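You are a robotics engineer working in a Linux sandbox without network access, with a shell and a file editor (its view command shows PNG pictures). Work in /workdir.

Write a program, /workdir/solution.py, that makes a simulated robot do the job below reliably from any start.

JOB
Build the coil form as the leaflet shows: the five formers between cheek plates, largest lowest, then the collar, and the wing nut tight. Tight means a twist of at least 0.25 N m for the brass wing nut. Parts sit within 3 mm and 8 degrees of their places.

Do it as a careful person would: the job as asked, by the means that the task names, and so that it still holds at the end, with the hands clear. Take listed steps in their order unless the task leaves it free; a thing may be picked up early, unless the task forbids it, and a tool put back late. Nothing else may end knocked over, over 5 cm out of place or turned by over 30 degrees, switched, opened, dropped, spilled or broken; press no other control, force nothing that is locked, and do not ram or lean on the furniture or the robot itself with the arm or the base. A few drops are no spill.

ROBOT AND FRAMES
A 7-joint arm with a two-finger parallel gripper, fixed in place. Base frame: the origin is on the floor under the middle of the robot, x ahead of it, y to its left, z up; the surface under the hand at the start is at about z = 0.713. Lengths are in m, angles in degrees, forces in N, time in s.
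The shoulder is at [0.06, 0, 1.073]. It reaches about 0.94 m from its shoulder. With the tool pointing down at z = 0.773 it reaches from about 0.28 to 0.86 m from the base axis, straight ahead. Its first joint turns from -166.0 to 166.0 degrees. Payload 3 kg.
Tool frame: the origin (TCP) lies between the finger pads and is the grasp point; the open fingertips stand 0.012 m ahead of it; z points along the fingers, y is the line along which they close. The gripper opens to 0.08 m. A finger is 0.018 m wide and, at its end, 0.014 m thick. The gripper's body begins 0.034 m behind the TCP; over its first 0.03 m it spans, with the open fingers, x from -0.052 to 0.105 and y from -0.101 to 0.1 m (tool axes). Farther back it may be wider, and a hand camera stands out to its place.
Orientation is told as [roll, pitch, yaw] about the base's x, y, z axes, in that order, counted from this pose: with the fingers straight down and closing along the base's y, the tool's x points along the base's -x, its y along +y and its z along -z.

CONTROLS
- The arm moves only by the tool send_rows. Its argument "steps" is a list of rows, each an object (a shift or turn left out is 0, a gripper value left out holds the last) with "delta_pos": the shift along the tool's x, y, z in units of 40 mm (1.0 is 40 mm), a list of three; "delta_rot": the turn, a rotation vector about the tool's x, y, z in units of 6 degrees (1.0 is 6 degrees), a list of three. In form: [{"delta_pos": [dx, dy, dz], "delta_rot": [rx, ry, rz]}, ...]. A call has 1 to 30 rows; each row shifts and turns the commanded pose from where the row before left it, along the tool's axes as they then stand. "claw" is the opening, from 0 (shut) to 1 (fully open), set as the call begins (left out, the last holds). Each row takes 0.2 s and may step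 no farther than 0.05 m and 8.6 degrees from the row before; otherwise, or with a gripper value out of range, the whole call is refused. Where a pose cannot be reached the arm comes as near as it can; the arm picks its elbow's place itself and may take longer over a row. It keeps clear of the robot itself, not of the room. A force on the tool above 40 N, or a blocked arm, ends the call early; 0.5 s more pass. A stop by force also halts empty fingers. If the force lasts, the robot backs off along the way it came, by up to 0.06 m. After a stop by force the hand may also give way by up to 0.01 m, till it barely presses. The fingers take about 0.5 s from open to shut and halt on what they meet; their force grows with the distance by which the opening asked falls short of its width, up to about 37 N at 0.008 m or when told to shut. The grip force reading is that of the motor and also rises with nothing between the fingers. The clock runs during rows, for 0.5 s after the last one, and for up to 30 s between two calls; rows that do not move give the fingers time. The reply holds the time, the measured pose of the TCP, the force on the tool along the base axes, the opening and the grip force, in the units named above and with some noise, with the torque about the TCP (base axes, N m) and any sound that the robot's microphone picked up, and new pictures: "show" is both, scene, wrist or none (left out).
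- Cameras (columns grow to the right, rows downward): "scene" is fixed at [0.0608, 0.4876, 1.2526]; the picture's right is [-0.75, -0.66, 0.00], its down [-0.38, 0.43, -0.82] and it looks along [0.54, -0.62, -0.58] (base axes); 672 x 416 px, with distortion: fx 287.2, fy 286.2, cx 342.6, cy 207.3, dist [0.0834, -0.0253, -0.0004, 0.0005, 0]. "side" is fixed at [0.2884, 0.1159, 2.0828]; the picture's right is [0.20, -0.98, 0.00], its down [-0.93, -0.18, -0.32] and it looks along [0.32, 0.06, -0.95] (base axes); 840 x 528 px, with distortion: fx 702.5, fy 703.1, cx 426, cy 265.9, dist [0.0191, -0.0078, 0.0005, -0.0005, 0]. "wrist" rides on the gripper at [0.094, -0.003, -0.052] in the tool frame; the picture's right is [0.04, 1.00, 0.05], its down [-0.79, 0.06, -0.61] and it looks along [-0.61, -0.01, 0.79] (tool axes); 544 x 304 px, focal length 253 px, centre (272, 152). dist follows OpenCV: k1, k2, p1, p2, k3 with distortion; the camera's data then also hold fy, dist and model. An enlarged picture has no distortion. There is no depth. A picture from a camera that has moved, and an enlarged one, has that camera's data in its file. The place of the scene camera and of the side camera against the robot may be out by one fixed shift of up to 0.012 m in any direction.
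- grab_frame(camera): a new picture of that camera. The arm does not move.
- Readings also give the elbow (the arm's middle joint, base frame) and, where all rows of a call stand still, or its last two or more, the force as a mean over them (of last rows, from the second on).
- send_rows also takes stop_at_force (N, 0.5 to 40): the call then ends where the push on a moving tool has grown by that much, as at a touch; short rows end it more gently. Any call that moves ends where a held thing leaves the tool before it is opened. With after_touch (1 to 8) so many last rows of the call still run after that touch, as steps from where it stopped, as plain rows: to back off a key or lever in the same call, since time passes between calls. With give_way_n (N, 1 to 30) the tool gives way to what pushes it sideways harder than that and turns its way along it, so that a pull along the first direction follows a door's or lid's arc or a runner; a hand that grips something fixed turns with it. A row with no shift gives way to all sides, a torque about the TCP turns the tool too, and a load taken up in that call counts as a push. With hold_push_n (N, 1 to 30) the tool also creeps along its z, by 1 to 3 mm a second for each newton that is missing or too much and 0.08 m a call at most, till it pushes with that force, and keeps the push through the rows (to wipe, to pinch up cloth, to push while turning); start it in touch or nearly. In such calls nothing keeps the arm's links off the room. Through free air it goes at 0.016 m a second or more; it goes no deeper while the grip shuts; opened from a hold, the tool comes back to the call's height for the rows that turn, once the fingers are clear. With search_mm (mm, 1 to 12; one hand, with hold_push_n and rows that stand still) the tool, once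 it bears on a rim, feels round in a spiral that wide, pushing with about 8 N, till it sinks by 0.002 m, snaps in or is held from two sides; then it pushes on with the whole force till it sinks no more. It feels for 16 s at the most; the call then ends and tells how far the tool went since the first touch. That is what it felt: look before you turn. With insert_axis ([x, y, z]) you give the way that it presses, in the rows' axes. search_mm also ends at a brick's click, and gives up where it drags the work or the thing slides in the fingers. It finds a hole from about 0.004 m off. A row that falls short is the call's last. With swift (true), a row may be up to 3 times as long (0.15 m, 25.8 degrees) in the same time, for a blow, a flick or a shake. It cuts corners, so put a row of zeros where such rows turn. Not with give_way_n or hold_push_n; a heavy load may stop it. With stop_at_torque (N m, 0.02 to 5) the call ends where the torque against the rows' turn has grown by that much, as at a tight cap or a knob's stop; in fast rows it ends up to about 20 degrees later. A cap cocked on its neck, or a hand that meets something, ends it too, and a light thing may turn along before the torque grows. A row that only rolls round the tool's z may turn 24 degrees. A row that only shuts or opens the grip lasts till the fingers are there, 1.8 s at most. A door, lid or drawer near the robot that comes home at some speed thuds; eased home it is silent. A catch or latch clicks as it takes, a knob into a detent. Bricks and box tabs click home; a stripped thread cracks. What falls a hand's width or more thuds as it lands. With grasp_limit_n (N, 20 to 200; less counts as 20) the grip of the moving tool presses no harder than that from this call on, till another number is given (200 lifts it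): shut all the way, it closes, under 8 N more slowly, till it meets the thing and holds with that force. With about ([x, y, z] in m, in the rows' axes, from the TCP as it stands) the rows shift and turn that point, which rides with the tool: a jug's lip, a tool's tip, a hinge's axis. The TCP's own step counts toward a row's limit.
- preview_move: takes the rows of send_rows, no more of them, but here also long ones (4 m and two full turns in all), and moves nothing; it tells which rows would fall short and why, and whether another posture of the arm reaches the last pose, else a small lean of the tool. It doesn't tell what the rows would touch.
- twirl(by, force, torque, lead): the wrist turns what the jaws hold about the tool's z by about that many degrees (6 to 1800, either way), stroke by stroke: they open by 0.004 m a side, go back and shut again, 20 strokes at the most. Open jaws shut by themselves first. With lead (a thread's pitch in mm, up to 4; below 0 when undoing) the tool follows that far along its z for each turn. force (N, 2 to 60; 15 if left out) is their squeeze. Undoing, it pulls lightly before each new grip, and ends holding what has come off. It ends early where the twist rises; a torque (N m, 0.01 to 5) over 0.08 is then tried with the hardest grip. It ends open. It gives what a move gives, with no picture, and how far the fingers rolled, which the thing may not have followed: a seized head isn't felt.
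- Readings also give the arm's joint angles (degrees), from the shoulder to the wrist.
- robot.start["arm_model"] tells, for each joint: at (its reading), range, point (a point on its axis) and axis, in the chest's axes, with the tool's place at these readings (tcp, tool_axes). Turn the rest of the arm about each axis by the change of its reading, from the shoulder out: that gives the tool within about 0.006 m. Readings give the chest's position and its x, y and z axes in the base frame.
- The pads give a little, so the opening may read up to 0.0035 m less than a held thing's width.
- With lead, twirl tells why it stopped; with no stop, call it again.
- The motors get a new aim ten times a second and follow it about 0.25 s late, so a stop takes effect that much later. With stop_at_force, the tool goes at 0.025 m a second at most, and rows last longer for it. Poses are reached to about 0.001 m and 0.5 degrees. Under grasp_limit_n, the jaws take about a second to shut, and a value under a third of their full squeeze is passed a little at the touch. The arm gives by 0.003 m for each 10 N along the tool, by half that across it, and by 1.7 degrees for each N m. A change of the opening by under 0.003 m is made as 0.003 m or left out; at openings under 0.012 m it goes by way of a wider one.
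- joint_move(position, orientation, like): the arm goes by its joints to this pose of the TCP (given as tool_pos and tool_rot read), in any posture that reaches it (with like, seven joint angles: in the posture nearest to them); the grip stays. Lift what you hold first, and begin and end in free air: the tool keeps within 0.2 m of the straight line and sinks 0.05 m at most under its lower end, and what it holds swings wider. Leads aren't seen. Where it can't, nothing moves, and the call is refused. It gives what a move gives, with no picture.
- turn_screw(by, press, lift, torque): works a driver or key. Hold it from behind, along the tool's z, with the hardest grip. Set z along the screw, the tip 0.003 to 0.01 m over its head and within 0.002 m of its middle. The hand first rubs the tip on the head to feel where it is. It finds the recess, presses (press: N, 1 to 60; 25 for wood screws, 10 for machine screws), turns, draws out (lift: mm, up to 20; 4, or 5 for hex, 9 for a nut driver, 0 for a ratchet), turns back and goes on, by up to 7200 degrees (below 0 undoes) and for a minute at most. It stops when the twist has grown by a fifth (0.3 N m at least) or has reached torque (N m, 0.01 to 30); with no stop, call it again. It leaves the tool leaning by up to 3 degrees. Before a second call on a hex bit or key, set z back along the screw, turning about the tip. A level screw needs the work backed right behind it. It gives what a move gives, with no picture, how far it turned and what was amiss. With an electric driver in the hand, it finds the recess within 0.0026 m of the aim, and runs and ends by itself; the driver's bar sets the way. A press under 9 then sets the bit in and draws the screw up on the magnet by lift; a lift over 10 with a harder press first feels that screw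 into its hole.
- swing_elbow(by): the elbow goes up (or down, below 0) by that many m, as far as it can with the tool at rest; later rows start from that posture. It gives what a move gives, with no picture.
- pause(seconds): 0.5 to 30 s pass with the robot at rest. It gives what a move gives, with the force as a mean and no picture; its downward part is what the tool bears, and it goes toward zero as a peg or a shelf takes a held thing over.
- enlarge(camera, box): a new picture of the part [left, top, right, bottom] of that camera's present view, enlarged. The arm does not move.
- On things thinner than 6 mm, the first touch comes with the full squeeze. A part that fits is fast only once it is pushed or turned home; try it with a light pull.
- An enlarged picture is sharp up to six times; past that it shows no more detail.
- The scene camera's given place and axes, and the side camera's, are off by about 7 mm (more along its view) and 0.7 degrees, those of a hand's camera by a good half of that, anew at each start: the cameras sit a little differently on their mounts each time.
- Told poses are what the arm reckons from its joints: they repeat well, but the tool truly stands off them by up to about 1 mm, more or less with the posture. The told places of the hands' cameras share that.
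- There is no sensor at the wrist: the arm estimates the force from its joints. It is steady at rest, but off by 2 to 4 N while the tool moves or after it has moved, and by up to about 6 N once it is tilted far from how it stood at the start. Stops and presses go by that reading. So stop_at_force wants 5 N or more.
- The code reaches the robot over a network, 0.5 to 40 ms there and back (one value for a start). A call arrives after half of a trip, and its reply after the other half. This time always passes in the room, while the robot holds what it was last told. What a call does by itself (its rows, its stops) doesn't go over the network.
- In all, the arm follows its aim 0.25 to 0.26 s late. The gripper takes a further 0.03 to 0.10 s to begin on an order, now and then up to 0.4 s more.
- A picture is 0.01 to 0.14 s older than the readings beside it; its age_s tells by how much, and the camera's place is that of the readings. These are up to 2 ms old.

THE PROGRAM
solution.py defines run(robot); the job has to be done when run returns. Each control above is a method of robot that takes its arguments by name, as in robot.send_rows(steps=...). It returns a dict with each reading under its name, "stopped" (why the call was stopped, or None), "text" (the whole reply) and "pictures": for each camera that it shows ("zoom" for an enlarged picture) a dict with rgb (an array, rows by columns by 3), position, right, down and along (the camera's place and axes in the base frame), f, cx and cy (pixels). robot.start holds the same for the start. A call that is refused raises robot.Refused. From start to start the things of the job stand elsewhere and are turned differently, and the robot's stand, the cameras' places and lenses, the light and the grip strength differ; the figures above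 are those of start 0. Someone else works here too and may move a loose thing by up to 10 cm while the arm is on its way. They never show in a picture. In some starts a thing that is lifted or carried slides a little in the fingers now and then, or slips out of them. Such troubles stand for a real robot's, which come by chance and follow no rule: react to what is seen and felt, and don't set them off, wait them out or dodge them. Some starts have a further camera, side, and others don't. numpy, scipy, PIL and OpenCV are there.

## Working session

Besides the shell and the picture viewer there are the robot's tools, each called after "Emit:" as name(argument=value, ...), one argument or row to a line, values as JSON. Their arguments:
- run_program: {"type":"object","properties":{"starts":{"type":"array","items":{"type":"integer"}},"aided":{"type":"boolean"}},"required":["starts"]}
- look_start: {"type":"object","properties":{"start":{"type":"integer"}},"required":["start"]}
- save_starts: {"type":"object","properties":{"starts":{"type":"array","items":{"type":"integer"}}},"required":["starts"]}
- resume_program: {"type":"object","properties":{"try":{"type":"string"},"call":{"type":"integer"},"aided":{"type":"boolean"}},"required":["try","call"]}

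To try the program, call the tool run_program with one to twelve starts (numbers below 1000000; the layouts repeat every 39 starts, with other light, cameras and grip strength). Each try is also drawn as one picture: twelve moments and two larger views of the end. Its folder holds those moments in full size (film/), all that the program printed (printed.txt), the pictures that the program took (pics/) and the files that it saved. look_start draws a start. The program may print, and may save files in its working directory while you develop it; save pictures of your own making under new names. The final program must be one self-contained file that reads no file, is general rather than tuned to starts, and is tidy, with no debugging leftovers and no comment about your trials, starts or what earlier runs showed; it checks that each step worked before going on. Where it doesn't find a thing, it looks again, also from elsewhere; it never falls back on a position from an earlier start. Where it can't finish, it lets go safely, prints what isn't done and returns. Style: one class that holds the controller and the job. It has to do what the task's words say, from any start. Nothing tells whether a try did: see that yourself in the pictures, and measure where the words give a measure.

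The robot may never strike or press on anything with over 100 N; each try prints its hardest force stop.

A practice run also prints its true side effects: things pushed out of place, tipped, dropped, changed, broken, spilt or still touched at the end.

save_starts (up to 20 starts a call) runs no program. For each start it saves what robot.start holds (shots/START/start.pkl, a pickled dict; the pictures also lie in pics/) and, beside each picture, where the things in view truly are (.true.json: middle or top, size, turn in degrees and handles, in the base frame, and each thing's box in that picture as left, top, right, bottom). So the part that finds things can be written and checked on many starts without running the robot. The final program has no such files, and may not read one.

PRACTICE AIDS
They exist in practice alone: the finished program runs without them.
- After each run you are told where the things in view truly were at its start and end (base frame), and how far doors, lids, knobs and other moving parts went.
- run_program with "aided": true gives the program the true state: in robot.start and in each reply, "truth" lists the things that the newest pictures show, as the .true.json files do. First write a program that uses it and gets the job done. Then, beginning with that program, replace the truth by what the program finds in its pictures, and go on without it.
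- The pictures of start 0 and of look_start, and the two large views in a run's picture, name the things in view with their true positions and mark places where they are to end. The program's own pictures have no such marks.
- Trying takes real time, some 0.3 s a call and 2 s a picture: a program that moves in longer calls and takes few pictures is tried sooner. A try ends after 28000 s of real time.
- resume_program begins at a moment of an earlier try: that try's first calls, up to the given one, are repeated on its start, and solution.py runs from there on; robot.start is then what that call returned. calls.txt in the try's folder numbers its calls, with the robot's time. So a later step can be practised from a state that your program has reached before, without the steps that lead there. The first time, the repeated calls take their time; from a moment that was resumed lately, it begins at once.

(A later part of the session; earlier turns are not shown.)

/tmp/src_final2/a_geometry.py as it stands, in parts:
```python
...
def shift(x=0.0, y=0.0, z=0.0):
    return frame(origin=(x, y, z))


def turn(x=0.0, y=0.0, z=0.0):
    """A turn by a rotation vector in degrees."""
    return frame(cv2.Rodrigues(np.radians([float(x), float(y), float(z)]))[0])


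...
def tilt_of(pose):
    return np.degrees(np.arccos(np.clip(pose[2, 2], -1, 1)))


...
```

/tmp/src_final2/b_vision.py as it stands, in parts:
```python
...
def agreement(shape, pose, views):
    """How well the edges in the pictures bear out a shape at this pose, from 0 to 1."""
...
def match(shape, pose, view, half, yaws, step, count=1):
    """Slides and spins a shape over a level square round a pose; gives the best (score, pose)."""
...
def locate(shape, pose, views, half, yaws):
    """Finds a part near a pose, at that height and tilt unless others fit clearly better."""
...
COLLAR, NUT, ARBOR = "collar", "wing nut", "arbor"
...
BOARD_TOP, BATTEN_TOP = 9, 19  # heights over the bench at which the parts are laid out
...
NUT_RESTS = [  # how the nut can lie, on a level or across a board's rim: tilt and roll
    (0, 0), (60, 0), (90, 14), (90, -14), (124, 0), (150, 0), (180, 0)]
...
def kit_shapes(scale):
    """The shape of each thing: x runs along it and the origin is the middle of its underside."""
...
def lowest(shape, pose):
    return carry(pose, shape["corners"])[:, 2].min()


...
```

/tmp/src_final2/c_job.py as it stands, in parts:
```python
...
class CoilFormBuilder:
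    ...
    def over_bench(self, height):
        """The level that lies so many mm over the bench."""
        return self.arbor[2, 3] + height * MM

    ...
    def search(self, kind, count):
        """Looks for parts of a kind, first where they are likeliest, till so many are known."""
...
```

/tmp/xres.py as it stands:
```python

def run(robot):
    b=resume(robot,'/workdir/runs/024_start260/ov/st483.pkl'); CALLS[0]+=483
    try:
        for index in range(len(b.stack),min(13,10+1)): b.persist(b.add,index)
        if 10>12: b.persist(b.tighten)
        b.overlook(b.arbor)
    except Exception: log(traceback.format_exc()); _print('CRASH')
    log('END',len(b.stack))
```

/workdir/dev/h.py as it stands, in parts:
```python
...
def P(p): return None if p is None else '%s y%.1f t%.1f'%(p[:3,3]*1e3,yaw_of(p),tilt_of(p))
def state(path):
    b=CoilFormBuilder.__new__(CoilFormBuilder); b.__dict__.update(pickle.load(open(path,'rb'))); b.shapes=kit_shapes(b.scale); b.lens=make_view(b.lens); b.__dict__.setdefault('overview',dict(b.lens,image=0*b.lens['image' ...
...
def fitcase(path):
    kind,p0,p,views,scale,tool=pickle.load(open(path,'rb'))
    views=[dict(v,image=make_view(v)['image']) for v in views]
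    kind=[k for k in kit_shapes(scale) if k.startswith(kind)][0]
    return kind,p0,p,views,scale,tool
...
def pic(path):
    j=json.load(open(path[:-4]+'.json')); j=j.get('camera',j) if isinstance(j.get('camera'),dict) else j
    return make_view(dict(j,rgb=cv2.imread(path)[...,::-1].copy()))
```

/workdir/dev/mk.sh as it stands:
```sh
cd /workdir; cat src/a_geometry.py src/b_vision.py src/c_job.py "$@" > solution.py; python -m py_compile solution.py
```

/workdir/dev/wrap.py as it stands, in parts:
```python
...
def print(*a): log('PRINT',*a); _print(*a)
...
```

```bash
cd /workdir && ls runs/073_start260552/pics/*.png | awk -F/ '{print $NF}' | awk -F_ '$1>=520 && $1<=700' | tr '\n' ' '; cat dev/mont.py; grep -c . runs/073_start260552/calls.txt; sed -n 470,520p runs/073_start260552/calls.txt | awk '{printf "%s | ", $0} NR%4==0{print ""}'
```

```text
520_zoom.png 528_zoom.png 530_wrist.png 531_zoom.png 533_zoom.png 537_zoom.png 540_wrist.png 541_zoom.png 543_zoom.png 546_zoom.png 561_wrist.png 562_zoom.png 563_zoom.png 564_zoom.png 565_zoom.png 566_zoom.png 567_zoom.png 568_zoom.png 569_zoom.png 570_zoom.png 571_zoom.png 572_zoom.png 574_wrist.png 575_zoom.png 576_zoom.png 578_zoom.png 582_zoom.png 585_wrist.png 586_zoom.png 587_zoom.png 588_zoom.png 589_zoom.png 590_zoom.png 591_zoom.png 592_zoom.png 593_zoom.png 594_zoom.png 595_zoom.png 597_wrist.png 598_zoom.png 600_zoom.png 605_zoom.png 608_wrist.png 609_zoom.png 610_zoom.png 611_zoom.png 612_zoom.png 613_zoom.png 614_zoom.png 615_zoom.png 616_zoom.png 617_zoom.png 618_zoom.png 620_wrist.png 621_zoom.png 623_zoom.png 626_zoom.png 630_wrist.png 631_zoom.png 632_zoom.png 633_zoom.png 634_zoom.png 635_zoom.png 636_zoom.png 637_zoom.png 638_zoom.png 639_zoom.png 640_zoom.png 642_wrist.png 643_zoom.png 644_zoom.png 646_zoom.png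 648_wrist.png 649_zoom.png 650_zoom.png 651_zoom.png 652_zoom.png 653_zoom.png 654_zoom.png 655_zoom.png 656_zoom.png 657_zoom.png 658_zoom.png 660_wrist.png 661_zoom.png 662_zoom.png 664_zoom.png 666_wrist.png 667_zoom.png 668_zoom.png 669_zoom.png 670_zoom.png 671_zoom.png 672_zoom.png 673_zoom.png 674_zoom.png 675_zoom.png 676_zoom.png 679_wrist.png 680_zoom.png 682_zoom.png 685_wrist.png 686_zoom.png 687_zoom.png 688_zoom.png 689_zoom.png 690_zoom.png 691_zoom.png 692_zoom.png 693_zoom.png 694_zoom.png 695_zoom.png 696_zoom.png 697_zoom.png 698_zoom.png 700_wrist.png import sys;sys.path.insert(0,'/workdir/dev')
from common import *
import os
out=sys.argv[1];cols=int(sys.argv[2]);sc=float(sys.argv[3])
ims=[]
for f in sys.argv[4:]:
    im=cv2.imread(f)
    if sc!=1: im=cv2.resize(im,None,fx=sc,fy=sc,interpolation=cv2.INTER_AREA if sc<1 else cv2.INTER_CUBIC)
    cv2.putText(im,os.path.basename(f)[:-4],(3,14),0,.5,(0,255,255),1); ims.append(im)
cv2.imwrite(out,montage(ims,cols))
769
470 612.0 s send_rows | 471 612.0 s enlarge | 472 612.0 s enlarge | 473 613.5 s send_rows | 
474 613.6 s enlarge | 475 614.6 s send_rows | 476 615.5 s send_rows | 477 616.5 s send_rows | 
478 617.4 s send_rows | 479 619.9 s send_rows | 480 621.0 s send_rows | 481 622.1 s send_rows | 
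482 622.1 s enlarge | 483 625.6 s send_rows | 484 625.6 s grab_frame | 485 625.7 s enlarge | 
486 627.5 s send_rows | 487 627.5 s enlarge | 488 630.7 s send_rows | 489 636.6 s send_rows | 
490 636.6 s enlarge | 491 639.1 s send_rows | 492 641.8 s send_rows | 493 641.8 s grab_frame | 
494 641.8 s enlarge | 495 643.5 s send_rows | 496 643.5 s enlarge | 497 647.3 s send_rows | 
498 653.2 s send_rows | 499 653.2 s enlarge | 500 656.0 s send_rows | 501 657.0 s send_rows | 
502 659.3 s send_rows | 503 660.6 s send_rows | 504 663.1 s send_rows | 505 669.6 s send_rows | 
506 670.4 s send_rows | 507 676.9 s send_rows | 508 677.8 s send_rows | 509 680.3 s send_rows | 
510 681.6 s send_rows | 511 683.5 s send_rows | 512 688.7 s send_rows | 513 688.7 s grab_frame | 
514 688.7 s enlarge | 515 689.6 s enlarge | 516 690.5 s enlarge | 517 691.4 s enlarge | 
518 692.3 s enlarge | 519 693.2 s enlarge | 520 694.1 s enlarge | 
```

```bash
cd /workdir && P=runs/073_start260552/pics; python dev/mont.py /tmp/m.png 4 0.6 $P/531_zoom.png $P/533_zoom.png $P/537_zoom.png $P/546_zoom.png $P/576_zoom.png $P/578_zoom.png $P/582_zoom.png $P/605_zoom.png $P/626_zoom.png $P/644_zoom.png $P/646_zoom.png $P/664_zoom.png $P/682_zoom.png $(ls $P/70*_zoom.png | head -3)
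```

```text
(no output)
```

View /tmp/m.png

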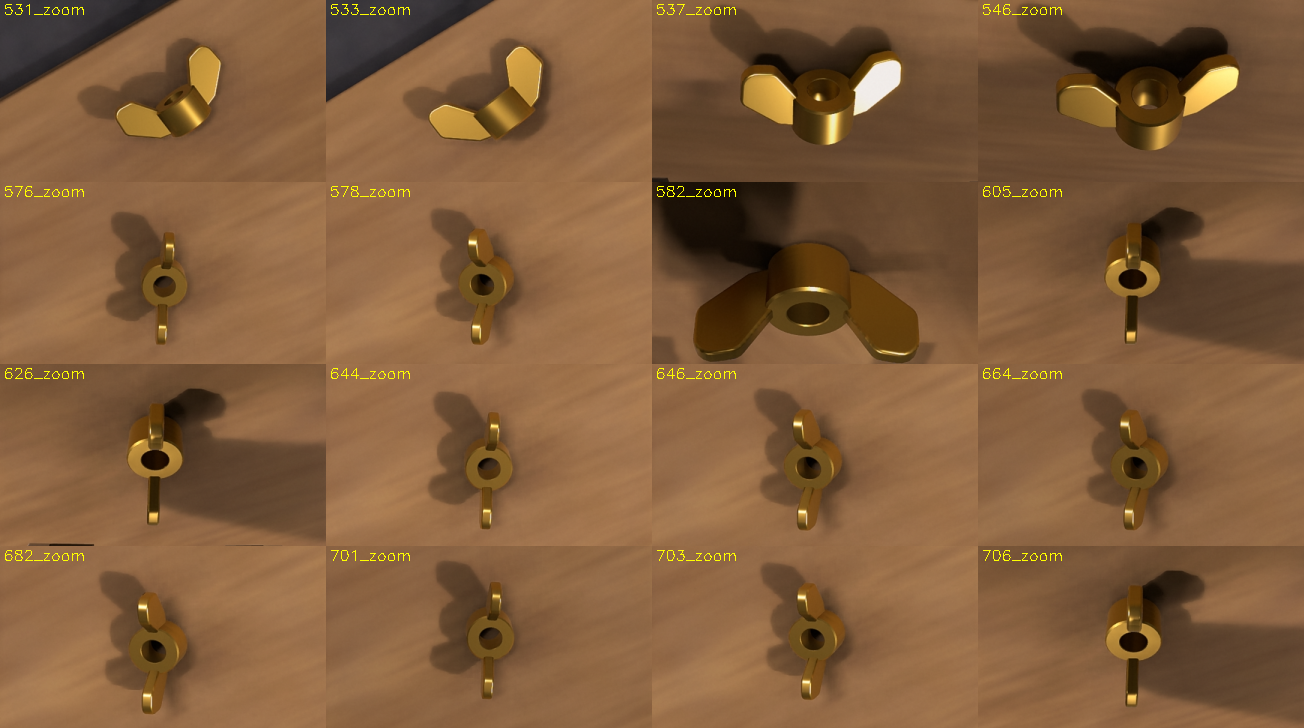

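```bash
cd /workdir && sh dev/mk.sh dev/wrap.py && grep -n "def resume" -A12 dev/wrap.py | head -30; cat dev/xres.py
```

```text
80:def resume(robot,path):
81-    b=Dev.__new__(Dev); b.__dict__.update(pickle.load(open(path,'rb'))); b.robot=Spy(robot); b.troubles=RuntimeError,robot.Refused; b.shapes=kit_shapes(b.scale); b.lens=make_view(b.lens); B[0]=b; b.__dict__.setdefault('overview',dict(b.lens,image=0*b.lens['image'][...,0]))
82-    if 'homes' not in b.__dict__:
83-        import re
84-        b.homes={}
85-        for l in open(os.path.dirname(os.path.dirname(path))+'/log.txt'):
86-            m=re.match(r'(\d+) \d+ +grasp ([a-z ]+) \[([^\]]*)\] y(\S+)',l)
87-            if m and int(m[1])<int(os.path.basename(path)[2:-4]): b.homes.setdefault(m[2],shift(*np.array(m[3].split(),float)*MM)@turn(z=float(m[4])))
88-    b.reading=b.robot.send_rows(steps=[{}]); return b
89-def run(robot):
90-    b=B[0]=Dev(Spy(robot))
91-    try: b.build()
92-    except Exception: log(traceback.format_exc()); _print('CRASH')

ATTEMPTS=5
def run(robot):
    import glob
    def near(f):
        d=os.path.dirname(os.path.dirname(f)); c=os.path.basename(f)[2:-4]
        t=[l.split()[1] for l in open(d+'/log.txt') if l.startswith(c+' ')]
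        return abs(float(t[0])-robot.start['time_s'])<1.1 and np.linalg.norm(pickle.load(open(f,'rb'))['aim'][:3,3]-robot.start['tool_pos'])<.002 if t else False
    f=sorted(f for f in glob.glob("/workdir/runs/0[2-9]*/ov/st*.pkl")+glob.glob("/workdir/runs/1*/ov/st*.pkl") if near(f))[0]; log(f)
    b=resume(robot,f); CALLS[0]+=int(os.path.basename(f)[2:-4]); b.barred=[]
    try:
        b.persist(b.add,len(b.stack))
        b.overlook(b.arbor)
    except Exception: log(traceback.format_exc()); _print('CRASH')
    log('END',len(b.stack))
```

Emit:
run_program(
  starts=[260552,733624],
  aided=true,
)

```text
start 260552: the program ran to its end; ended at 1412 s after 1000 calls; force stops 0; side effects: none; picture: runs/074_start260552/film.png
truly, at the start (base frame, m): former arbor middle [0.604, 0.322, 0.779], turned 85.0 degrees; brown cheek plate middle [0.239, 0.404, 0.721], turned 161.0 degrees; red coil former middle [0.682, 0.093, 0.718], turned -149.0 degrees; brown cheek plate middle [0.317, 0.373, 0.721], turned -26.0 degrees; yellow coil former middle [0.839, 0.086, 0.718], turned 135.0 degrees; brown cheek plate middle [0.396, 0.334, 0.721], turned -42.0 degrees; green coil former middle [0.734, 0.193, 0.718], turned 115.0 degrees; brown cheek plate middle [0.298, 0.526, 0.721], turned 151.0 degrees; blue coil former middle [0.719, -0.015, 0.718], turned 108.0 degrees; brown cheek plate middle [0.373, 0.495, 0.721], turned 139.0 degrees; white coil former middle [0.619, 0.149, 0.718], turned 116.0 degrees; brown cheek plate middle [0.445, 0.455, 0.721], turned -40.0 degrees; clamp collar middle [0.601, 0.071, 0.716], turned 43.0 degrees; brass wing nut middle [0.621, 0.011, 0.72], turned -50.0 degrees; former board middle [0.706, 0.096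, 0.706], turned -56.0 degrees
truly, at the end (base frame, m): former arbor middle [0.604, 0.322, 0.779], turned 85.0 degrees; brown cheek plate middle [0.604, 0.321, 0.755], turned 85.0 degrees; red coil former middle [0.603, 0.322, 0.745], turned -94.0 degrees; brown cheek plate middle [0.603, 0.322, 0.775], turned -95.0 degrees; yellow coil former middle [0.604, 0.321, 0.765], turned -95.0 degrees; brown cheek plate middle [0.604, 0.322, 0.735], turned -95.0 degrees; green coil former middle [0.603, 0.321, 0.785], turned 85.0 degrees; brown cheek plate middle [0.604, 0.321, 0.795], turned 85.0 degrees; blue coil former middle [0.604, 0.322, 0.805], turned 84.0 degrees; brown cheek plate middle [0.604, 0.321, 0.835], turned 85.0 degrees; white coil former middle [0.603, 0.322, 0.825], turned 85.0 degrees; brown cheek plate middle [0.604, 0.321, 0.815], turned -95.0 degrees; clamp collar middle [0.604, 0.322, 0.844], turned 128.0 degrees; brass wing nut middle [0.719, 0.091, 0.722], turned -172.0 degrees; former board middle [0.706, 0.097, 0.706], turned -56.0 degrees; coil form leaflet middle [0.827, 0.436, 0.828], turned -43.0 degrees
Trying again: the green former slipped.
Trying again: the green former slipped.
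Trying again: the green former slipped.
Trying again: the wing nut is not where it was.
Trying again: the wing nut is not where it was.
Trying again: the wing nut is not where it was.
Trying again: the wing nut is not where it was.
Trying again: the wing nut is not where it was.
Trying again: the wing nut is not where it was.
Trying again: the wing nut is not where it was.
Trying again: the wing nut is not where it was.
Trying again: the wing nut is not where it was.
Trying again: the wing nut is not where it was.
Trying again: the wing nut is not where it was.
Trying again: the wing nut is not where it was.
Trying again: the wing nut is not where it was.
Trying again: the wing nut is not where it was.
Trying again: the wing nut is not where it was.
Trying again: the wing nut is not where it was.
Trying again: the wing nut is not where it was.
Stopped, as the wing nut is not where it was. Not done: fit the wing nut, tighten the wing nut.

start 733624: the program ran to its end; ended at 1013 s after 667 calls; force stops 0; side effects: none; picture: runs/074_start733624/film.png
truly, at the start (base frame, m): former arbor middle [0.798, 0.004, 0.788], turned -98.0 degrees; brown cheek plate middle [0.648, 0.409, 0.734], turned 85.0 degrees; red coil former middle [0.668, -0.198, 0.728], turned -123.0 degrees; brown cheek plate middle [0.654, 0.32, 0.734], turned -71.0 degrees; yellow coil former middle [0.799, -0.264, 0.728], turned -16.0 degrees; brown cheek plate middle [0.651, 0.221, 0.734], turned 81.0 degrees; green coil former middle [0.822, -0.15, 0.728], turned 66.0 degrees; brown cheek plate middle [0.781, 0.412, 0.734], turned 110.0 degrees; blue coil former middle [0.704, -0.287, 0.728], turned 87.0 degrees; brown cheek plate middle [0.784, 0.317,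 0.734], turned 90.0 degrees; white coil former middle [0.719, -0.128, 0.728], turned -29.0 degrees; brown cheek plate middle [0.777, 0.226, 0.734], turned -103.0 degrees; clamp collar middle [0.623, -0.13, 0.727], turned -176.0 degrees; brass wing nut middle [0.6, -0.267, 0.73], turned -58.0 degrees; former board middle [0.732, -0.204, 0.717], turned -90.0 degrees
truly, at the end (base frame, m): former arbor middle [0.798, 0.004, 0.788], turned -98.0 degrees; brown cheek plate middle [0.798, 0.005, 0.746], turned 82.0 degrees; red coil former middle [0.798, 0.004, 0.755], turned 82.0 degrees; brown cheek plate middle [0.797, 0.004, 0.765], turned 81.0 degrees; yellow coil former middle [0.798, 0.004, 0.774], turned 82.0 degrees; brown cheek plate middle [0.797, 0.005, 0.803], turned -98.0 degrees; green coil former middle [0.798, 0.004, 0.793], turned 81.0 degrees; brown cheek plate middle [0.798, 0.005, 0.841], turned 81.0 degrees; blue coil former middle [0.798, 0.005, 0.812], turned -98.0 degrees; brown cheek plate middle [0.798, 0.004, 0.784], turned 82.0 degrees; white coil former middle [0.798, 0.004, 0.831], turned 81.0 degrees; brown cheek plate middle [0.798, 0.004, 0.822], turned -99.0 degrees; clamp collar middle [0.798, 0.005, 0.849], turned -156.0 degrees; brass wing nut middle [0.798, 0.004, 0.866], turned 28.0 degrees; former board middle [0.732, -0.204, 0.717], turned -90.0 degrees; coil form leaflet middle [1.057, -0.042, 0.841], turned -96.0 degrees
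Trying again: the red former slipped.
The coil form is built and the wing nut is tight.
```

```bash
cd /workdir; L=runs/074_start260552/log.txt; grep CAL $L; n=$(grep -n "ADD 12" $L | head -1 | cut -d: -f1); sed -n "$n,\$p" $L | grep -v "call send_rows\|TRUTH" | cut -c1-190 | head -70; grep TRUTH $L | tail -1 | grep -o "('brass[^)]*)"
```

```text
66 48 CAL [604.5 321.1 702.2] y-5.0 t0.0 s 1.0516 [-1.  -0.3 12.4] [0.1, -0.14, 0.8] real 43
580 747 ADD 12 wing nut real 614 cpu 55
582 750  survey [630.5  16.6] missing {}
583 750   fit 125 confirm wing 0.81 d [-1.3  1.6 -0. ] [-0.   0.   1.7] share 1.00
585 752   fit 126 confirm wing 0.85 d [-0.1 -0.5  0.8] [-8.8 -6.  -1.8] share 1.00
585 752  grasp wing nut [629.2  17.8 721. ] y51.6 t92.2 tool [ 0.9  4.6 15.2] y79.0 t99.8 open 13.0 fall 0 [479.6  42.2  10.2 -77. ]
588 762   fit 127 confirm wing 0.77 d [-0.7  1.   1.6] [-0.   0.   0.2] share 1.00
611 797   nutc 8 8.6s ['[719.8  89.3 710.7] y8.1 t0.0', '[612.6 165.9 725.7] y166.8 t124.0', '[707.   90.1 718.4] y-138.5 t126.6', '[699.9  90.1 720.3] y-52.9 t90.0']
612 797   fit 128 sift wing 0.80 d [-0.1  0.1  0. ] [-0.  -0.   1.1] share 1.00
612 797  survey [719.2  92.4] missing {}
615 807   fit 129 confirm wing 0.81 d [-0.5 -0.2  0. ] [ 0.  -0.  -0.1] share 1.00
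615 807  survey [719.7  89.4] missing {}
616 807   fit 130 confirm wing 0.81 d [ 0.1 -0.1  0. ] [ 0.  -0.   0.1] share 1.00
618 809   fit 131 confirm wing 0.78 d [0.5 0.1 0. ] [-0.  -0.  -1.1] share 1.00
618 809  grasp wing nut [719.8  89.2 710.7] y8.2 t0.0 tool [ 0.   0.  14.5] y-180.0 t180.0 open 12.0 fall 0 [ 594.6    0.6   33.4 -181. ]
622 823   fit 132 confirm wing 0.46 d [-1.2  1.8 -0. ] [ 0.  -0.  -0.5] 
622 823 PRINT Trying again: the wing nut is not where it was.
624 826 ADD 12 wing nut real 687 cpu 67
635 833   nutc 8 8.2s ['[719.6  89.1 710.7] y8.1 t0.0', '[716.   88.2 734. ] y-171.3 t180.0', '[611.9 165.4 725.7] y166.9 t124.0', '[700.6  91.8 720.3] y-55.8 t90.0']
636 833   fit 133 sift wing 0.79 d [-0.1 -0.1  0. ] [ 0.  -0.  -0.2] share 1.00
636 833  survey [719.8  89.2] missing {}
638 843  survey [719.5  89. ] missing {}
639 843   fit 134 confirm wing 0.81 d [-0.2  0.   0. ] [ 0.  -0.   0.1] share 1.00
641 844   fit 135 confirm wing 0.78 d [0.5 0.1 0. ] [-0.  -0.   0.1] share 1.00
641 844  grasp wing nut [719.7  89.2 710.7] y8.2 t0.0 tool [ 0.   0.  14.5] y-180.0 t180.0 open 12.0 fall 0 [ 594.6    0.6   33.4 -181. ]
644 857   fit 136 confirm wing 0.51 d [-0.5  0.7  1.5] [-0.   0.  -1.4] share 1.00
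644 857 PRINT Trying again: the wing nut is not where it was.
646 860 ADD 12 wing nut real 720 cpu 77
657 867   nutc 8 8.4s ['[719.7  89.3 710.7] y8.2 t0.0', '[716.   88.5 734. ] y-171.1 t180.0', '[613.5 160.9 737.5] y176.7 t115.3', '[717.2  89.2 731.9] y166.3 t150.0']
658 867   fit 137 sift wing 0.80 d [ 0.  -0.1  0. ] [ 0.  -0.  -0.1] share 1.00
658 867  survey [719.7  89.2] missing {}
660 877  survey [719.7  89.2] missing {}
661 877   fit 138 confirm wing 0.81 d [-0.2 -0.2  0. ] [ 0. -0. -0.] share 1.00
663 879   fit 139 confirm wing 0.79 d [ 0.3 -0.1  0. ] [ 0.  -0.   0.1] share 1.00
663 879  grasp wing nut [719.8  88.9 710.7] y8.2 t0.0 tool [ 0.   0.  14.5] y-180.0 t180.0 open 12.0 fall 0 [ 594.6    0.6   33.4 -181. ]
666 891   fit 140 confirm wing 0.45 d [-1.7  2.   0. ] [ 0.  -0.  -0.7] 
666 891 PRINT Trying again: the wing nut is not where it was.
668 895 ADD 12 wing nut real 755 cpu 88
679 901   nutc 8 8.3s ['[719.6  89.2 710.7] y8.3 t0.0', '[715.9  88.5 734. ] y-171.1 t180.0', '[613.5 163.9 730.5] y176.4 t115.6', '[717.1  89.  731.9] y165.5 t150.0']
680 901   fit 141 sift wing 0.80 d [-0.1 -0.1  0. ] [ 0.  -0.  -0.3] share 1.00
680 901  survey [719.8  88.9] missing {}
682 911  survey [719.6  89.1] missing {}
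683 911   fit 142 confirm wing 0.82 d [-0.1  0.2  0. ] [ 0. -0.  0.] share 1.00
685 913   fit 143 confirm wing 0.79 d [ 0.4 -0.3  0. ] [-0.  -0.   0.1] share 1.00
685 913  grasp wing nut [719.9  89.  710.7] y8.2 t0.0 tool [ 0.   0.  14.5] y-180.0 t180.0 open 12.0 fall 0 [ 594.8    0.5   33.4 -181. ]
688 926   fit 144 confirm wing 0.50 d [-0.2  1.3  1.2] [ 0. -0. -3.] 
688 926 PRINT Trying again: the wing nut is not where it was.
690 929 ADD 12 wing nut real 789 cpu 98
701 936   nutc 8 8.4s ['[719.5  89.4 710.7] y8.1 t0.0', '[715.8  88.6 734. ] y-171.1 t180.0', '[612.9 162.4 734.9] y176.5 t115.9', '[717.   89.9 731.9] y164.6 t150.0']
702 936   fit 145 sift wing 0.80 d [-0.1 -0.1  0. ] [ 0. -0. -0.] share 1.00
702 936  survey [719.9  89. ] missing {}
704 946  survey [719.4  89.3] missing {}
705 946   fit 146 confirm wing 0.81 d [ 0.1 -0.3  0. ] [ 0. -0.  1.] share 1.00
707 947   fit 147 confirm wing 0.79 d [ 0.1 -0.3  0. ] [-0.  -0.  -0.8] share 0.99
707 947  grasp wing nut [719.7  88.8 710.7] y8.2 t0.0 tool [ 0.   0.  14.5] y-180.0 t180.0 open 12.0 fall 0 [ 594.5    0.5   33.4 -181. ]
710 960   fit 148 confirm wing 0.41 d [-0.9  2.  -0. ] [ 0. -0.  0.] 
710 960 PRINT Trying again: the wing nut is not where it was.
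712 963 ADD 12 wing nut real 821 cpu 109
723 970   nutc 8 8.3s ['[719.5  89.3 710.7] y8.2 t0.0', '[613. 164. 731.] y175.1 t116.2', '[718.8  81.3 720.3] y76.7 t90.0', '[717.1  89.1 731.9] y164.2 t150.0']
724 970   fit 149 sift wing 0.80 d [-0.1 -0.1  0. ] [ 0.  -0.  -0.1] share 1.00
724 970  survey [719.7  88.8] missing {}
726 980  survey [719.4  89.3] missing {}
727 980   fit 150 confirm wing 0.81 d [0.1 0.  0. ] [-0.  -0.   1.1] share 1.00
729 982   fit 151 confirm wing 0.79 d [ 0.3 -0.3  0. ] [-0.  -0.  -0.9] share 0.99
729 982  grasp wing nut [719.8  89.  710.7] y8.2 t0.0 tool [ 0.   0.  14.5] y-180.0 t180.0 open 12.0 fall 0 [ 594.7    0.5   33.4 -181. ]
732 994   fit 152 confirm wing 0.53 d [-0.4  0.8  1.4] [-0.   0.  -1.6] share 1.00
732 994 PRINT Trying again: the wing nut is not where it was.
734 998 ADD 12 wing nut real 852 cpu 119
745 1004   nutc 8 8.5s ['[719.7  89.4 710.7] y8.4 t0.0', '[716.   88.6 734. ] y-171.0 t180.0', '[612.4 166.3 725.7] y168.1 t124.0', '[700.7  91.8 720.3] y-55.9 t90.0']
746 1004   fit 153 sift wing 0.82 d [0.  0.1 0. ] [ 0.  -0.   0.8] share 1.00
746 1004  survey [719.8  89. ] missing {}
('brass', 719, 91, 722, -172.0, 0)
```

```bash
cd /workdir && cat > /tmp/t.py <<'E'
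exec(open('/workdir/dev/h.py').read())
for n in (132,136,140,144,148,152):
    kind,p0,p,views,scale,tool=fitcase('runs/074_start260552/ov/%03d.pkl'%n)
    sh=kit_shapes(scale)[kind]
    s,q=locate(sh,p0,views[:1],0.012,range(-12,13,3)); s2,q2=locate(sh,p0,views,0.012,range(-12,13,3))
    print(n,'alone %.2f'%s,P(q),'| joint %.2f'%s2,P(q2),'each',[round(agreement(sh,q2,[v]),2) for v in views])
b=state(sorted(glob.glob('runs/074_start260552/ov/st6*.pkl'))[-1])
sh=b.shapes[NUT]
for n in (572,576,578,595,598,600,618,621,623,640,644,646,658,662,664,676,680,682,696,697,698,701,703):
    v=pic('runs/073_start260552/pics/%d_zoom.png'%n); v['camera']=v['told']@b.mount; v['image']/=b.tint
    level=shift(.7196,.0893,b.over_bench(BOARD_TOP)); out=[]
    for tilt,roll in NUT_RESTS:
        r=turn(x=tilt)@turn(z=roll); r=level@shift(z=-lowest(sh,r))@r
        m,pose=match(sh,r,v,0.02,range(0,360 if tilt%180 else 180,10),0.001,1)[0]
        s,q=locate(sh,pose,[v],0.008,range(-9,10,3)); out.append('%d:%.2f/%.2f(%.0f)'%(tilt,m,s,tilt_of(q)))
    print(n,*out)
E
python /tmp/t.py
```

```text
132 alone 0.81 [718.6  91.  710.7] y7.7 t0.0 | joint 0.46 [718.6  91.  710.7] y7.7 t0.0 each [np.float64(0.81), np.float64(0.07)]
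136 alone 0.80 [718.5  91.  710.7] y7.6 t0.0 | joint 0.51 [719.2  89.9 712.2] y6.8 t0.0 each [np.float64(0.31), np.float64(0.72)]
140 alone 0.80 [718.1  91.  710.7] y7.6 t0.0 | joint 0.45 [718.1  91.  710.7] y7.6 t0.0 each [np.float64(0.8), np.float64(0.07)]
144 alone 0.80 [718.6  91.1 710.7] y7.6 t0.0 | joint 0.49 [719.7  90.3 711.9] y5.2 t0.0 each [np.float64(0.5), np.float64(0.49)]
148 alone 0.79 [718.8  91.  710.7] y7.5 t0.0 | joint 0.48 [719.5  90.1 711.5] y4.8 t0.0 each [np.float64(0.5), np.float64(0.46)]
152 alone 0.80 [718.5  90.8 710.7] y7.6 t0.0 | joint 0.52 [719.4  89.8 712.1] y6.6 t0.0 each [np.float64(0.37), np.float64(0.7)]
572 0:0.43/0.80(0) 60:0.33/0.31(53) 90:0.45/0.47(90) 90:0.44/0.36(90) 124:0.46/0.32(124) 150:0.43/0.38(150) 180:0.47/0.44(180)
576 0:0.43/0.78(0) 60:0.35/0.31(60) 90:0.45/0.38(90) 90:0.45/0.42(90) 124:0.47/0.41(123) 150:0.44/0.42(150) 180:0.49/0.43(180)
578 0:0.45/0.77(0) 60:0.41/0.33(60) 90:0.41/0.38(90) 90:0.44/0.42(90) 124:0.38/0.31(124) 150:0.40/0.52(157) 180:0.38/0.47(180)
595 0:0.45/0.80(0) 60:0.33/0.27(60) 90:0.41/0.46(83) 90:0.44/0.39(90) 124:0.46/0.40(124) 150:0.43/0.44(150) 180:0.50/0.64(175)
598 0:0.44/0.79(0) 60:0.34/0.29(60) 90:0.43/0.44(84) 90:0.44/0.38(90) 124:0.46/0.37(125) 150:0.44/0.43(150) 180:0.49/0.44(180)
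600 0:0.44/0.77(0) 60:0.41/0.30(60) 90:0.39/0.35(90) 90:0.43/0.40(90) 124:0.37/0.31(124) 150:0.39/0.43(150) 180:0.37/0.48(178)
618 0:0.44/0.80(0) 60:0.33/0.28(60) 90:0.42/0.37(90) 90:0.43/0.38(90) 124:0.45/0.31(124) 150:0.43/0.43(150) 180:0.49/0.63(176)
621 0:0.45/0.80(0) 60:0.34/0.29(60) 90:0.43/0.43(86) 90:0.45/0.38(90) 124:0.45/0.31(124) 150:0.43/0.46(158) 180:0.49/0.45(180)
623 0:0.45/0.77(0) 60:0.41/0.32(60) 90:0.39/0.35(90) 90:0.43/0.42(90) 124:0.38/0.28(124) 150:0.39/0.51(154) 180:0.37/0.47(180)
640 0:0.45/0.81(0) 60:0.34/0.26(60) 90:0.43/0.36(90) 90:0.43/0.34(90) 124:0.45/0.32(124) 150:0.42/0.37(150) 180:0.49/0.63(176)
644 0:0.44/0.80(0) 60:0.34/0.29(60) 90:0.43/0.41(87) 90:0.44/0.37(90) 124:0.47/0.36(124) 150:0.44/0.41(150) 180:0.49/0.42(180)
646 0:0.45/0.77(0) 60:0.41/0.31(60) 90:0.39/0.36(90) 90:0.44/0.43(90) 124:0.37/0.31(124) 150:0.40/0.42(146) 180:0.38/0.46(180)
658 0:0.45/0.81(0) 60:0.33/0.26(60) 90:0.44/0.41(86) 90:0.43/0.35(90) 124:0.44/0.30(124) 150:0.42/0.38(150) 180:0.49/0.43(180)
662 0:0.44/0.80(0) 60:0.33/0.31(49) 90:0.42/0.40(87) 90:0.45/0.40(90) 124:0.46/0.29(124) 150:0.43/0.42(150) 180:0.49/0.44(180)
664 0:0.45/0.78(0) 60:0.41/0.44(67) 90:0.40/0.37(90) 90:0.44/0.41(90) 124:0.37/0.33(122) 150:0.40/0.50(156) 180:0.38/0.44(180)
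676 0:0.44/0.81(0) 60:0.34/0.28(60) 90:0.43/0.41(90) 90:0.45/0.37(90) 124:0.46/0.33(124) 150:0.43/0.43(156) 180:0.49/0.43(180)
680 0:0.44/0.81(0) 60:0.34/0.29(60) 90:0.44/0.44(84) 90:0.45/0.35(90) 124:0.46/0.35(124) 150:0.44/0.42(150) 180:0.50/0.44(180)
682 0:0.45/0.77(0) 60:0.42/0.34(60) 90:0.40/0.33(90) 90:0.44/0.41(90) 124:0.38/0.29(124) 150:0.40/0.51(155) 180:0.37/0.51(178)
696 0:-0.25/0.00(0) 60:-0.25/0.00(60) 90:-0.25/0.00(90) 90:-0.25/0.00(90) 124:-0.25/0.00(124) 150:-0.25/0.00(150) 180:-0.25/0.00(180)
697 0:0.43/0.82(0) 60:0.34/0.28(60) 90:0.41/0.34(90) 90:0.42/0.34(90) 124:0.44/0.37(124) 150:0.42/0.44(162) 180:0.49/0.49(178)
698 0:0.44/0.80(0) 60:0.33/0.27(60) 90:0.42/0.37(90) 90:0.44/0.39(90) 124:0.44/0.39(123) 150:0.43/0.41(150) 180:0.49/0.47(180)
701 0:0.45/0.80(0) 60:0.33/0.27(60) 90:0.43/0.38(87) 90:0.44/0.39(90) 124:0.45/0.38(123) 150:0.43/0.43(150) 180:0.49/0.44(180)
703 0:0.46/0.77(0) 60:0.41/0.33(60) 90:0.40/0.38(90) 90:0.43/0.40(90) 124:0.37/0.28(124) 150:0.39/0.47(155) 180:0.37/0.43(180)
```

```bash
cd /workdir && cat dev/marg.py; python - <<'E'
import re,glob,collections,numpy as np
d=collections.defaultdict(list)
for f in glob.glob('/workdir/runs/0[5-7]*/log.txt'):
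    prev=''
    for l in open(f):
        m=re.match(r'\d+ \d+ +fit (\d+) (\w+) (\S+) ([\d.]+)',l)
        if m:
            who=m[2]
            if who=='confirm' and re.search(r' (grasp|drag) ',prev): who='near'
            d[who,m[3] if who not in('check_arbor',) else ''].append((float(m[4]),f.split('/')[3],m[1]))
        if ' call ' not in l and 'WOUND' not in l: prev=l
for k in sorted(d):
    if k[0] in('near','accept','regrip_nut','check_arbor','measure_grip'):
        v=sorted(d[k]); a=np.array([x[0] for x in v])
        print(k,len(a),'pct1/5/50',np.percentile(a,[1,5,50]).round(2),[x[0] for x in v if .35<x[0]][:9])
E
```

```text
import re,glob,sys,collections,numpy as np
S=collections.defaultdict(list)
for f in glob.glob('/workdir/runs/%s_*/log.txt'%sys.argv[1]):
    n=f.split('start')[1].split('/')[0]
    for l in open(f):
        m=re.match(r'\d+ \d+ +fit (\d+) (\w+) (\S+) ([\d.]+) .*?(share ([\d.]+))?$',l.strip())
        if m and m[2] in('confirm','measure_grip','accept','check_arbor','regrip_nut'): S[m[2],m[3] if m[3] in('cheek','wing','collar','arbor') else 'former'].append((float(m[4]),n,m[1],float(m[6] or 9)))
for k in sorted(S):
    a=sorted(S[k]); g=[x for x in a if x[0]>.3]
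    print(*k,len(a),'gone',len(a)-len(g),'med %.2f'%np.median([x[0] for x in g]),' '.join('%.2f(%s#%s)'%x[:3] for x in g[:4]),'| share',' '.join('%.2f(%s#%s)'%(x[3],x[1],x[2]) for x in sorted(a,key=lambda x:x[3])[:2]))
('accept', 'blue') 59 pct1/5/50 [0.   0.   0.99] [0.94, 0.94, 0.96, 0.97, 0.97, 0.97, 0.98, 0.98, 0.98]
('accept', 'cheek') 317 pct1/5/50 [0.   0.56 0.97] [0.43, 0.45, 0.48, 0.51, 0.52, 0.55, 0.55, 0.56, 0.63]
('accept', 'collar') 54 pct1/5/50 [0.   0.   0.97] [0.88, 0.88, 0.89, 0.9, 0.91, 0.92, 0.92, 0.92, 0.92]
('accept', 'green') 61 pct1/5/50 [0.   0.   0.98] [0.92, 0.94, 0.96, 0.96, 0.97, 0.97, 0.97, 0.97, 0.97]
('accept', 'red') 58 pct1/5/50 [0.   0.   0.99] [0.96, 0.97, 0.97, 0.97, 0.98, 0.98, 0.98, 0.98, 0.99]
('accept', 'white') 57 pct1/5/50 [0.   0.   0.99] [0.94, 0.96, 0.97, 0.98, 0.98, 0.98, 0.98, 0.99, 0.99]
('accept', 'yellow') 58 pct1/5/50 [0.   0.   0.99] [0.95, 0.97, 0.98, 0.98, 0.98, 0.99, 0.99, 0.99, 0.99]
('check_arbor', '') 736 pct1/5/50 [0.6  0.68 0.77] [0.44, 0.48, 0.57, 0.58, 0.58, 0.59, 0.6, 0.6, 0.6]
('measure_grip', 'blue') 105 pct1/5/50 [0.86 0.89 0.95] [0.85, 0.86, 0.89, 0.89, 0.89, 0.89, 0.89, 0.9, 0.9]
('measure_grip', 'cheek') 604 pct1/5/50 [0.79 0.84 0.91] [0.72, 0.78, 0.78, 0.78, 0.79, 0.79, 0.79, 0.8, 0.8]
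('measure_grip', 'collar') 47 pct1/5/50 [0.78 0.8  0.86] [0.77, 0.79, 0.8, 0.81, 0.81, 0.83, 0.84, 0.84, 0.85]
('measure_grip', 'green') 100 pct1/5/50 [0.82 0.84 0.93] [0.81, 0.82, 0.83, 0.83, 0.84, 0.84, 0.85, 0.86, 0.86]
('measure_grip', 'red') 106 pct1/5/50 [0.89 0.92 0.96] [0.85, 0.89, 0.9, 0.91, 0.91, 0.92, 0.93, 0.93, 0.94]
('measure_grip', 'white') 108 pct1/5/50 [0.84 0.89 0.97] [0.82, 0.84, 0.84, 0.86, 0.88, 0.89, 0.89, 0.9, 0.9]
('measure_grip', 'wing') 70 pct1/5/50 [0.   0.   0.69] [0.52, 0.59, 0.6, 0.61, 0.66, 0.67, 0.68, 0.68, 0.68]
('measure_grip', 'yellow') 101 pct1/5/50 [0.84 0.88 0.98] [0.81, 0.84, 0.86, 0.87, 0.88, 0.88, 0.88, 0.92, 0.92]
('near', 'blue') 62 pct1/5/50 [0.56 0.94 0.98] [0.92, 0.93, 0.94, 0.95, 0.95, 0.95, 0.95, 0.95, 0.96]
('near', 'cheek') 331 pct1/5/50 [0.76 0.8  0.9 ] [0.72, 0.72, 0.73, 0.75, 0.77, 0.77, 0.78, 0.79, 0.79]
('near', 'collar') 55 pct1/5/50 [0.5  0.86 0.9 ] [0.84, 0.85, 0.86, 0.86, 0.86, 0.87, 0.87, 0.88, 0.88]
('near', 'green') 64 pct1/5/50 [0.   0.87 0.96] [0.81, 0.87, 0.87, 0.87, 0.88, 0.9, 0.9, 0.92, 0.92]
('near', 'red') 69 pct1/5/50 [0.   0.92 0.96] [0.48, 0.92, 0.93, 0.94, 0.94, 0.94, 0.94, 0.94, 0.95]
('near', 'white') 64 pct1/5/50 [0.57 0.92 0.96] [0.91, 0.91, 0.92, 0.93, 0.94, 0.94, 0.94, 0.94, 0.94]
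('near', 'wing') 189 pct1/5/50 [0.4  0.47 0.77] [0.41, 0.45, 0.45, 0.46, 0.46, 0.47, 0.47, 0.47, 0.48]
('near', 'yellow') 62 pct1/5/50 [0.   0.91 0.96] [0.87, 0.91, 0.91, 0.92, 0.92, 0.94, 0.94, 0.94, 0.94]
('regrip_nut', 'wing') 450 pct1/5/50 [0.68 0.7  0.75] [0.65, 0.67, 0.67, 0.67, 0.68, 0.68, 0.68, 0.69, 0.69]
```

```bash
cd /workdir && grep -l "not in its seat" runs/0[5-7]*/printed.txt; grep -h "accept cheek 0\.[4-7]" runs/0[5-7]*/log.txt | cut -c1-120; grep -n "barred" src/c_job.py dev/wrap.py dev/xdrop.py
```

```text
343 426   fit 73 accept cheek 0.75 d [ 0.7 -2.6 -4.6] [ 0. -0.  1.] share 1.00
668 864   fit 153 accept cheek 0.45 d [ 0.4 -4.9  0. ] [ 0.  -0.   0.2] 
251 269   fit 49 accept cheek 0.75 d [ 3.9 -4.9  0. ] [ 0.  -0.   0.1] share 1.00
409 494   fit 88 accept cheek 0.74 d [ 2.5 -2.8 -9.8] [ 0.3 -3.5 -1.4] share 0.83
537 662   fit 119 accept cheek 0.55 d [ 3.7 -7.1  2.8] [ 0.  -0.   2.2] share 1.00
283 310   fit 51 accept cheek 0.73 d [-0.5 -2.8 -3.9] [ 0.  -0.  -0.7] share 1.00
417 494   fit 82 accept cheek 0.69 d [ 0.7 -7.8  8.2] [ 0.  -0.   1.6] share 0.72
670 855   fit 142 accept cheek 0.63 d [-0.8 -1.9 -5.2] [ 8.9 -0.9  1. ] share 0.98
703 895   fit 150 accept cheek 0.51 d [ 0.  -6.7  4. ] [ 0.  -0.  -0.4] share 0.85
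862 1120   fit 187 accept cheek 0.48 d [ 0.3 -6.5  1.5] [ 0. -0. -0.] 
273 356   fit 52 accept cheek 0.66 d [ 1.7 -4.3  0. ] [ 0.  -0.  -0.3] share 1.00
413 546   fit 85 accept cheek 0.71 d [ 1.8 -4.6 -0. ] [-0.  -0.  -0.2] share 0.73
569 740   fit 123 accept cheek 0.55 d [ 2.1 -6.   3.1] [ 0.  -0.   1.5] share 1.00
798 1025   fit 173 accept cheek 0.52 d [ 2.5 -5.4  0.6] [ 0.  -0.   1.4] share 1.00
940 1221   fit 205 accept cheek 0.56 d [ 4.  -8.5  2.6] [ 0.  -0.   0.2] share 0.98
425 559   fit 80 accept cheek 0.43 d [-0.4 -5.8  0. ] [ 0.  -0.  -0.4] 
src/c_job.py:40:        self.barred = []  # poses of the tool at which a grip has just gone wrong
src/c_job.py:535:                   for other in self.barred)
src/c_job.py:539:        if self.laid_out(thing["kind"], thing["pose"]) and not self.barred:
src/c_job.py:583:        self.barred.append(goal)
src/c_job.py:607:        self.held, self.barred = dict(thing, grip=grip, width=width, opening=opening, tries=0), []
src/c_job.py:635:            if len(self.barred) % 4 == 3 and self.slide(thing):
src/c_job.py:642:                self.barred = []
src/c_job.py:674:        ways, urge = np.roll(range(-180, 180, 45), 3 * len(self.barred)), 1 + len(self.barred) ** 2 / 2
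```

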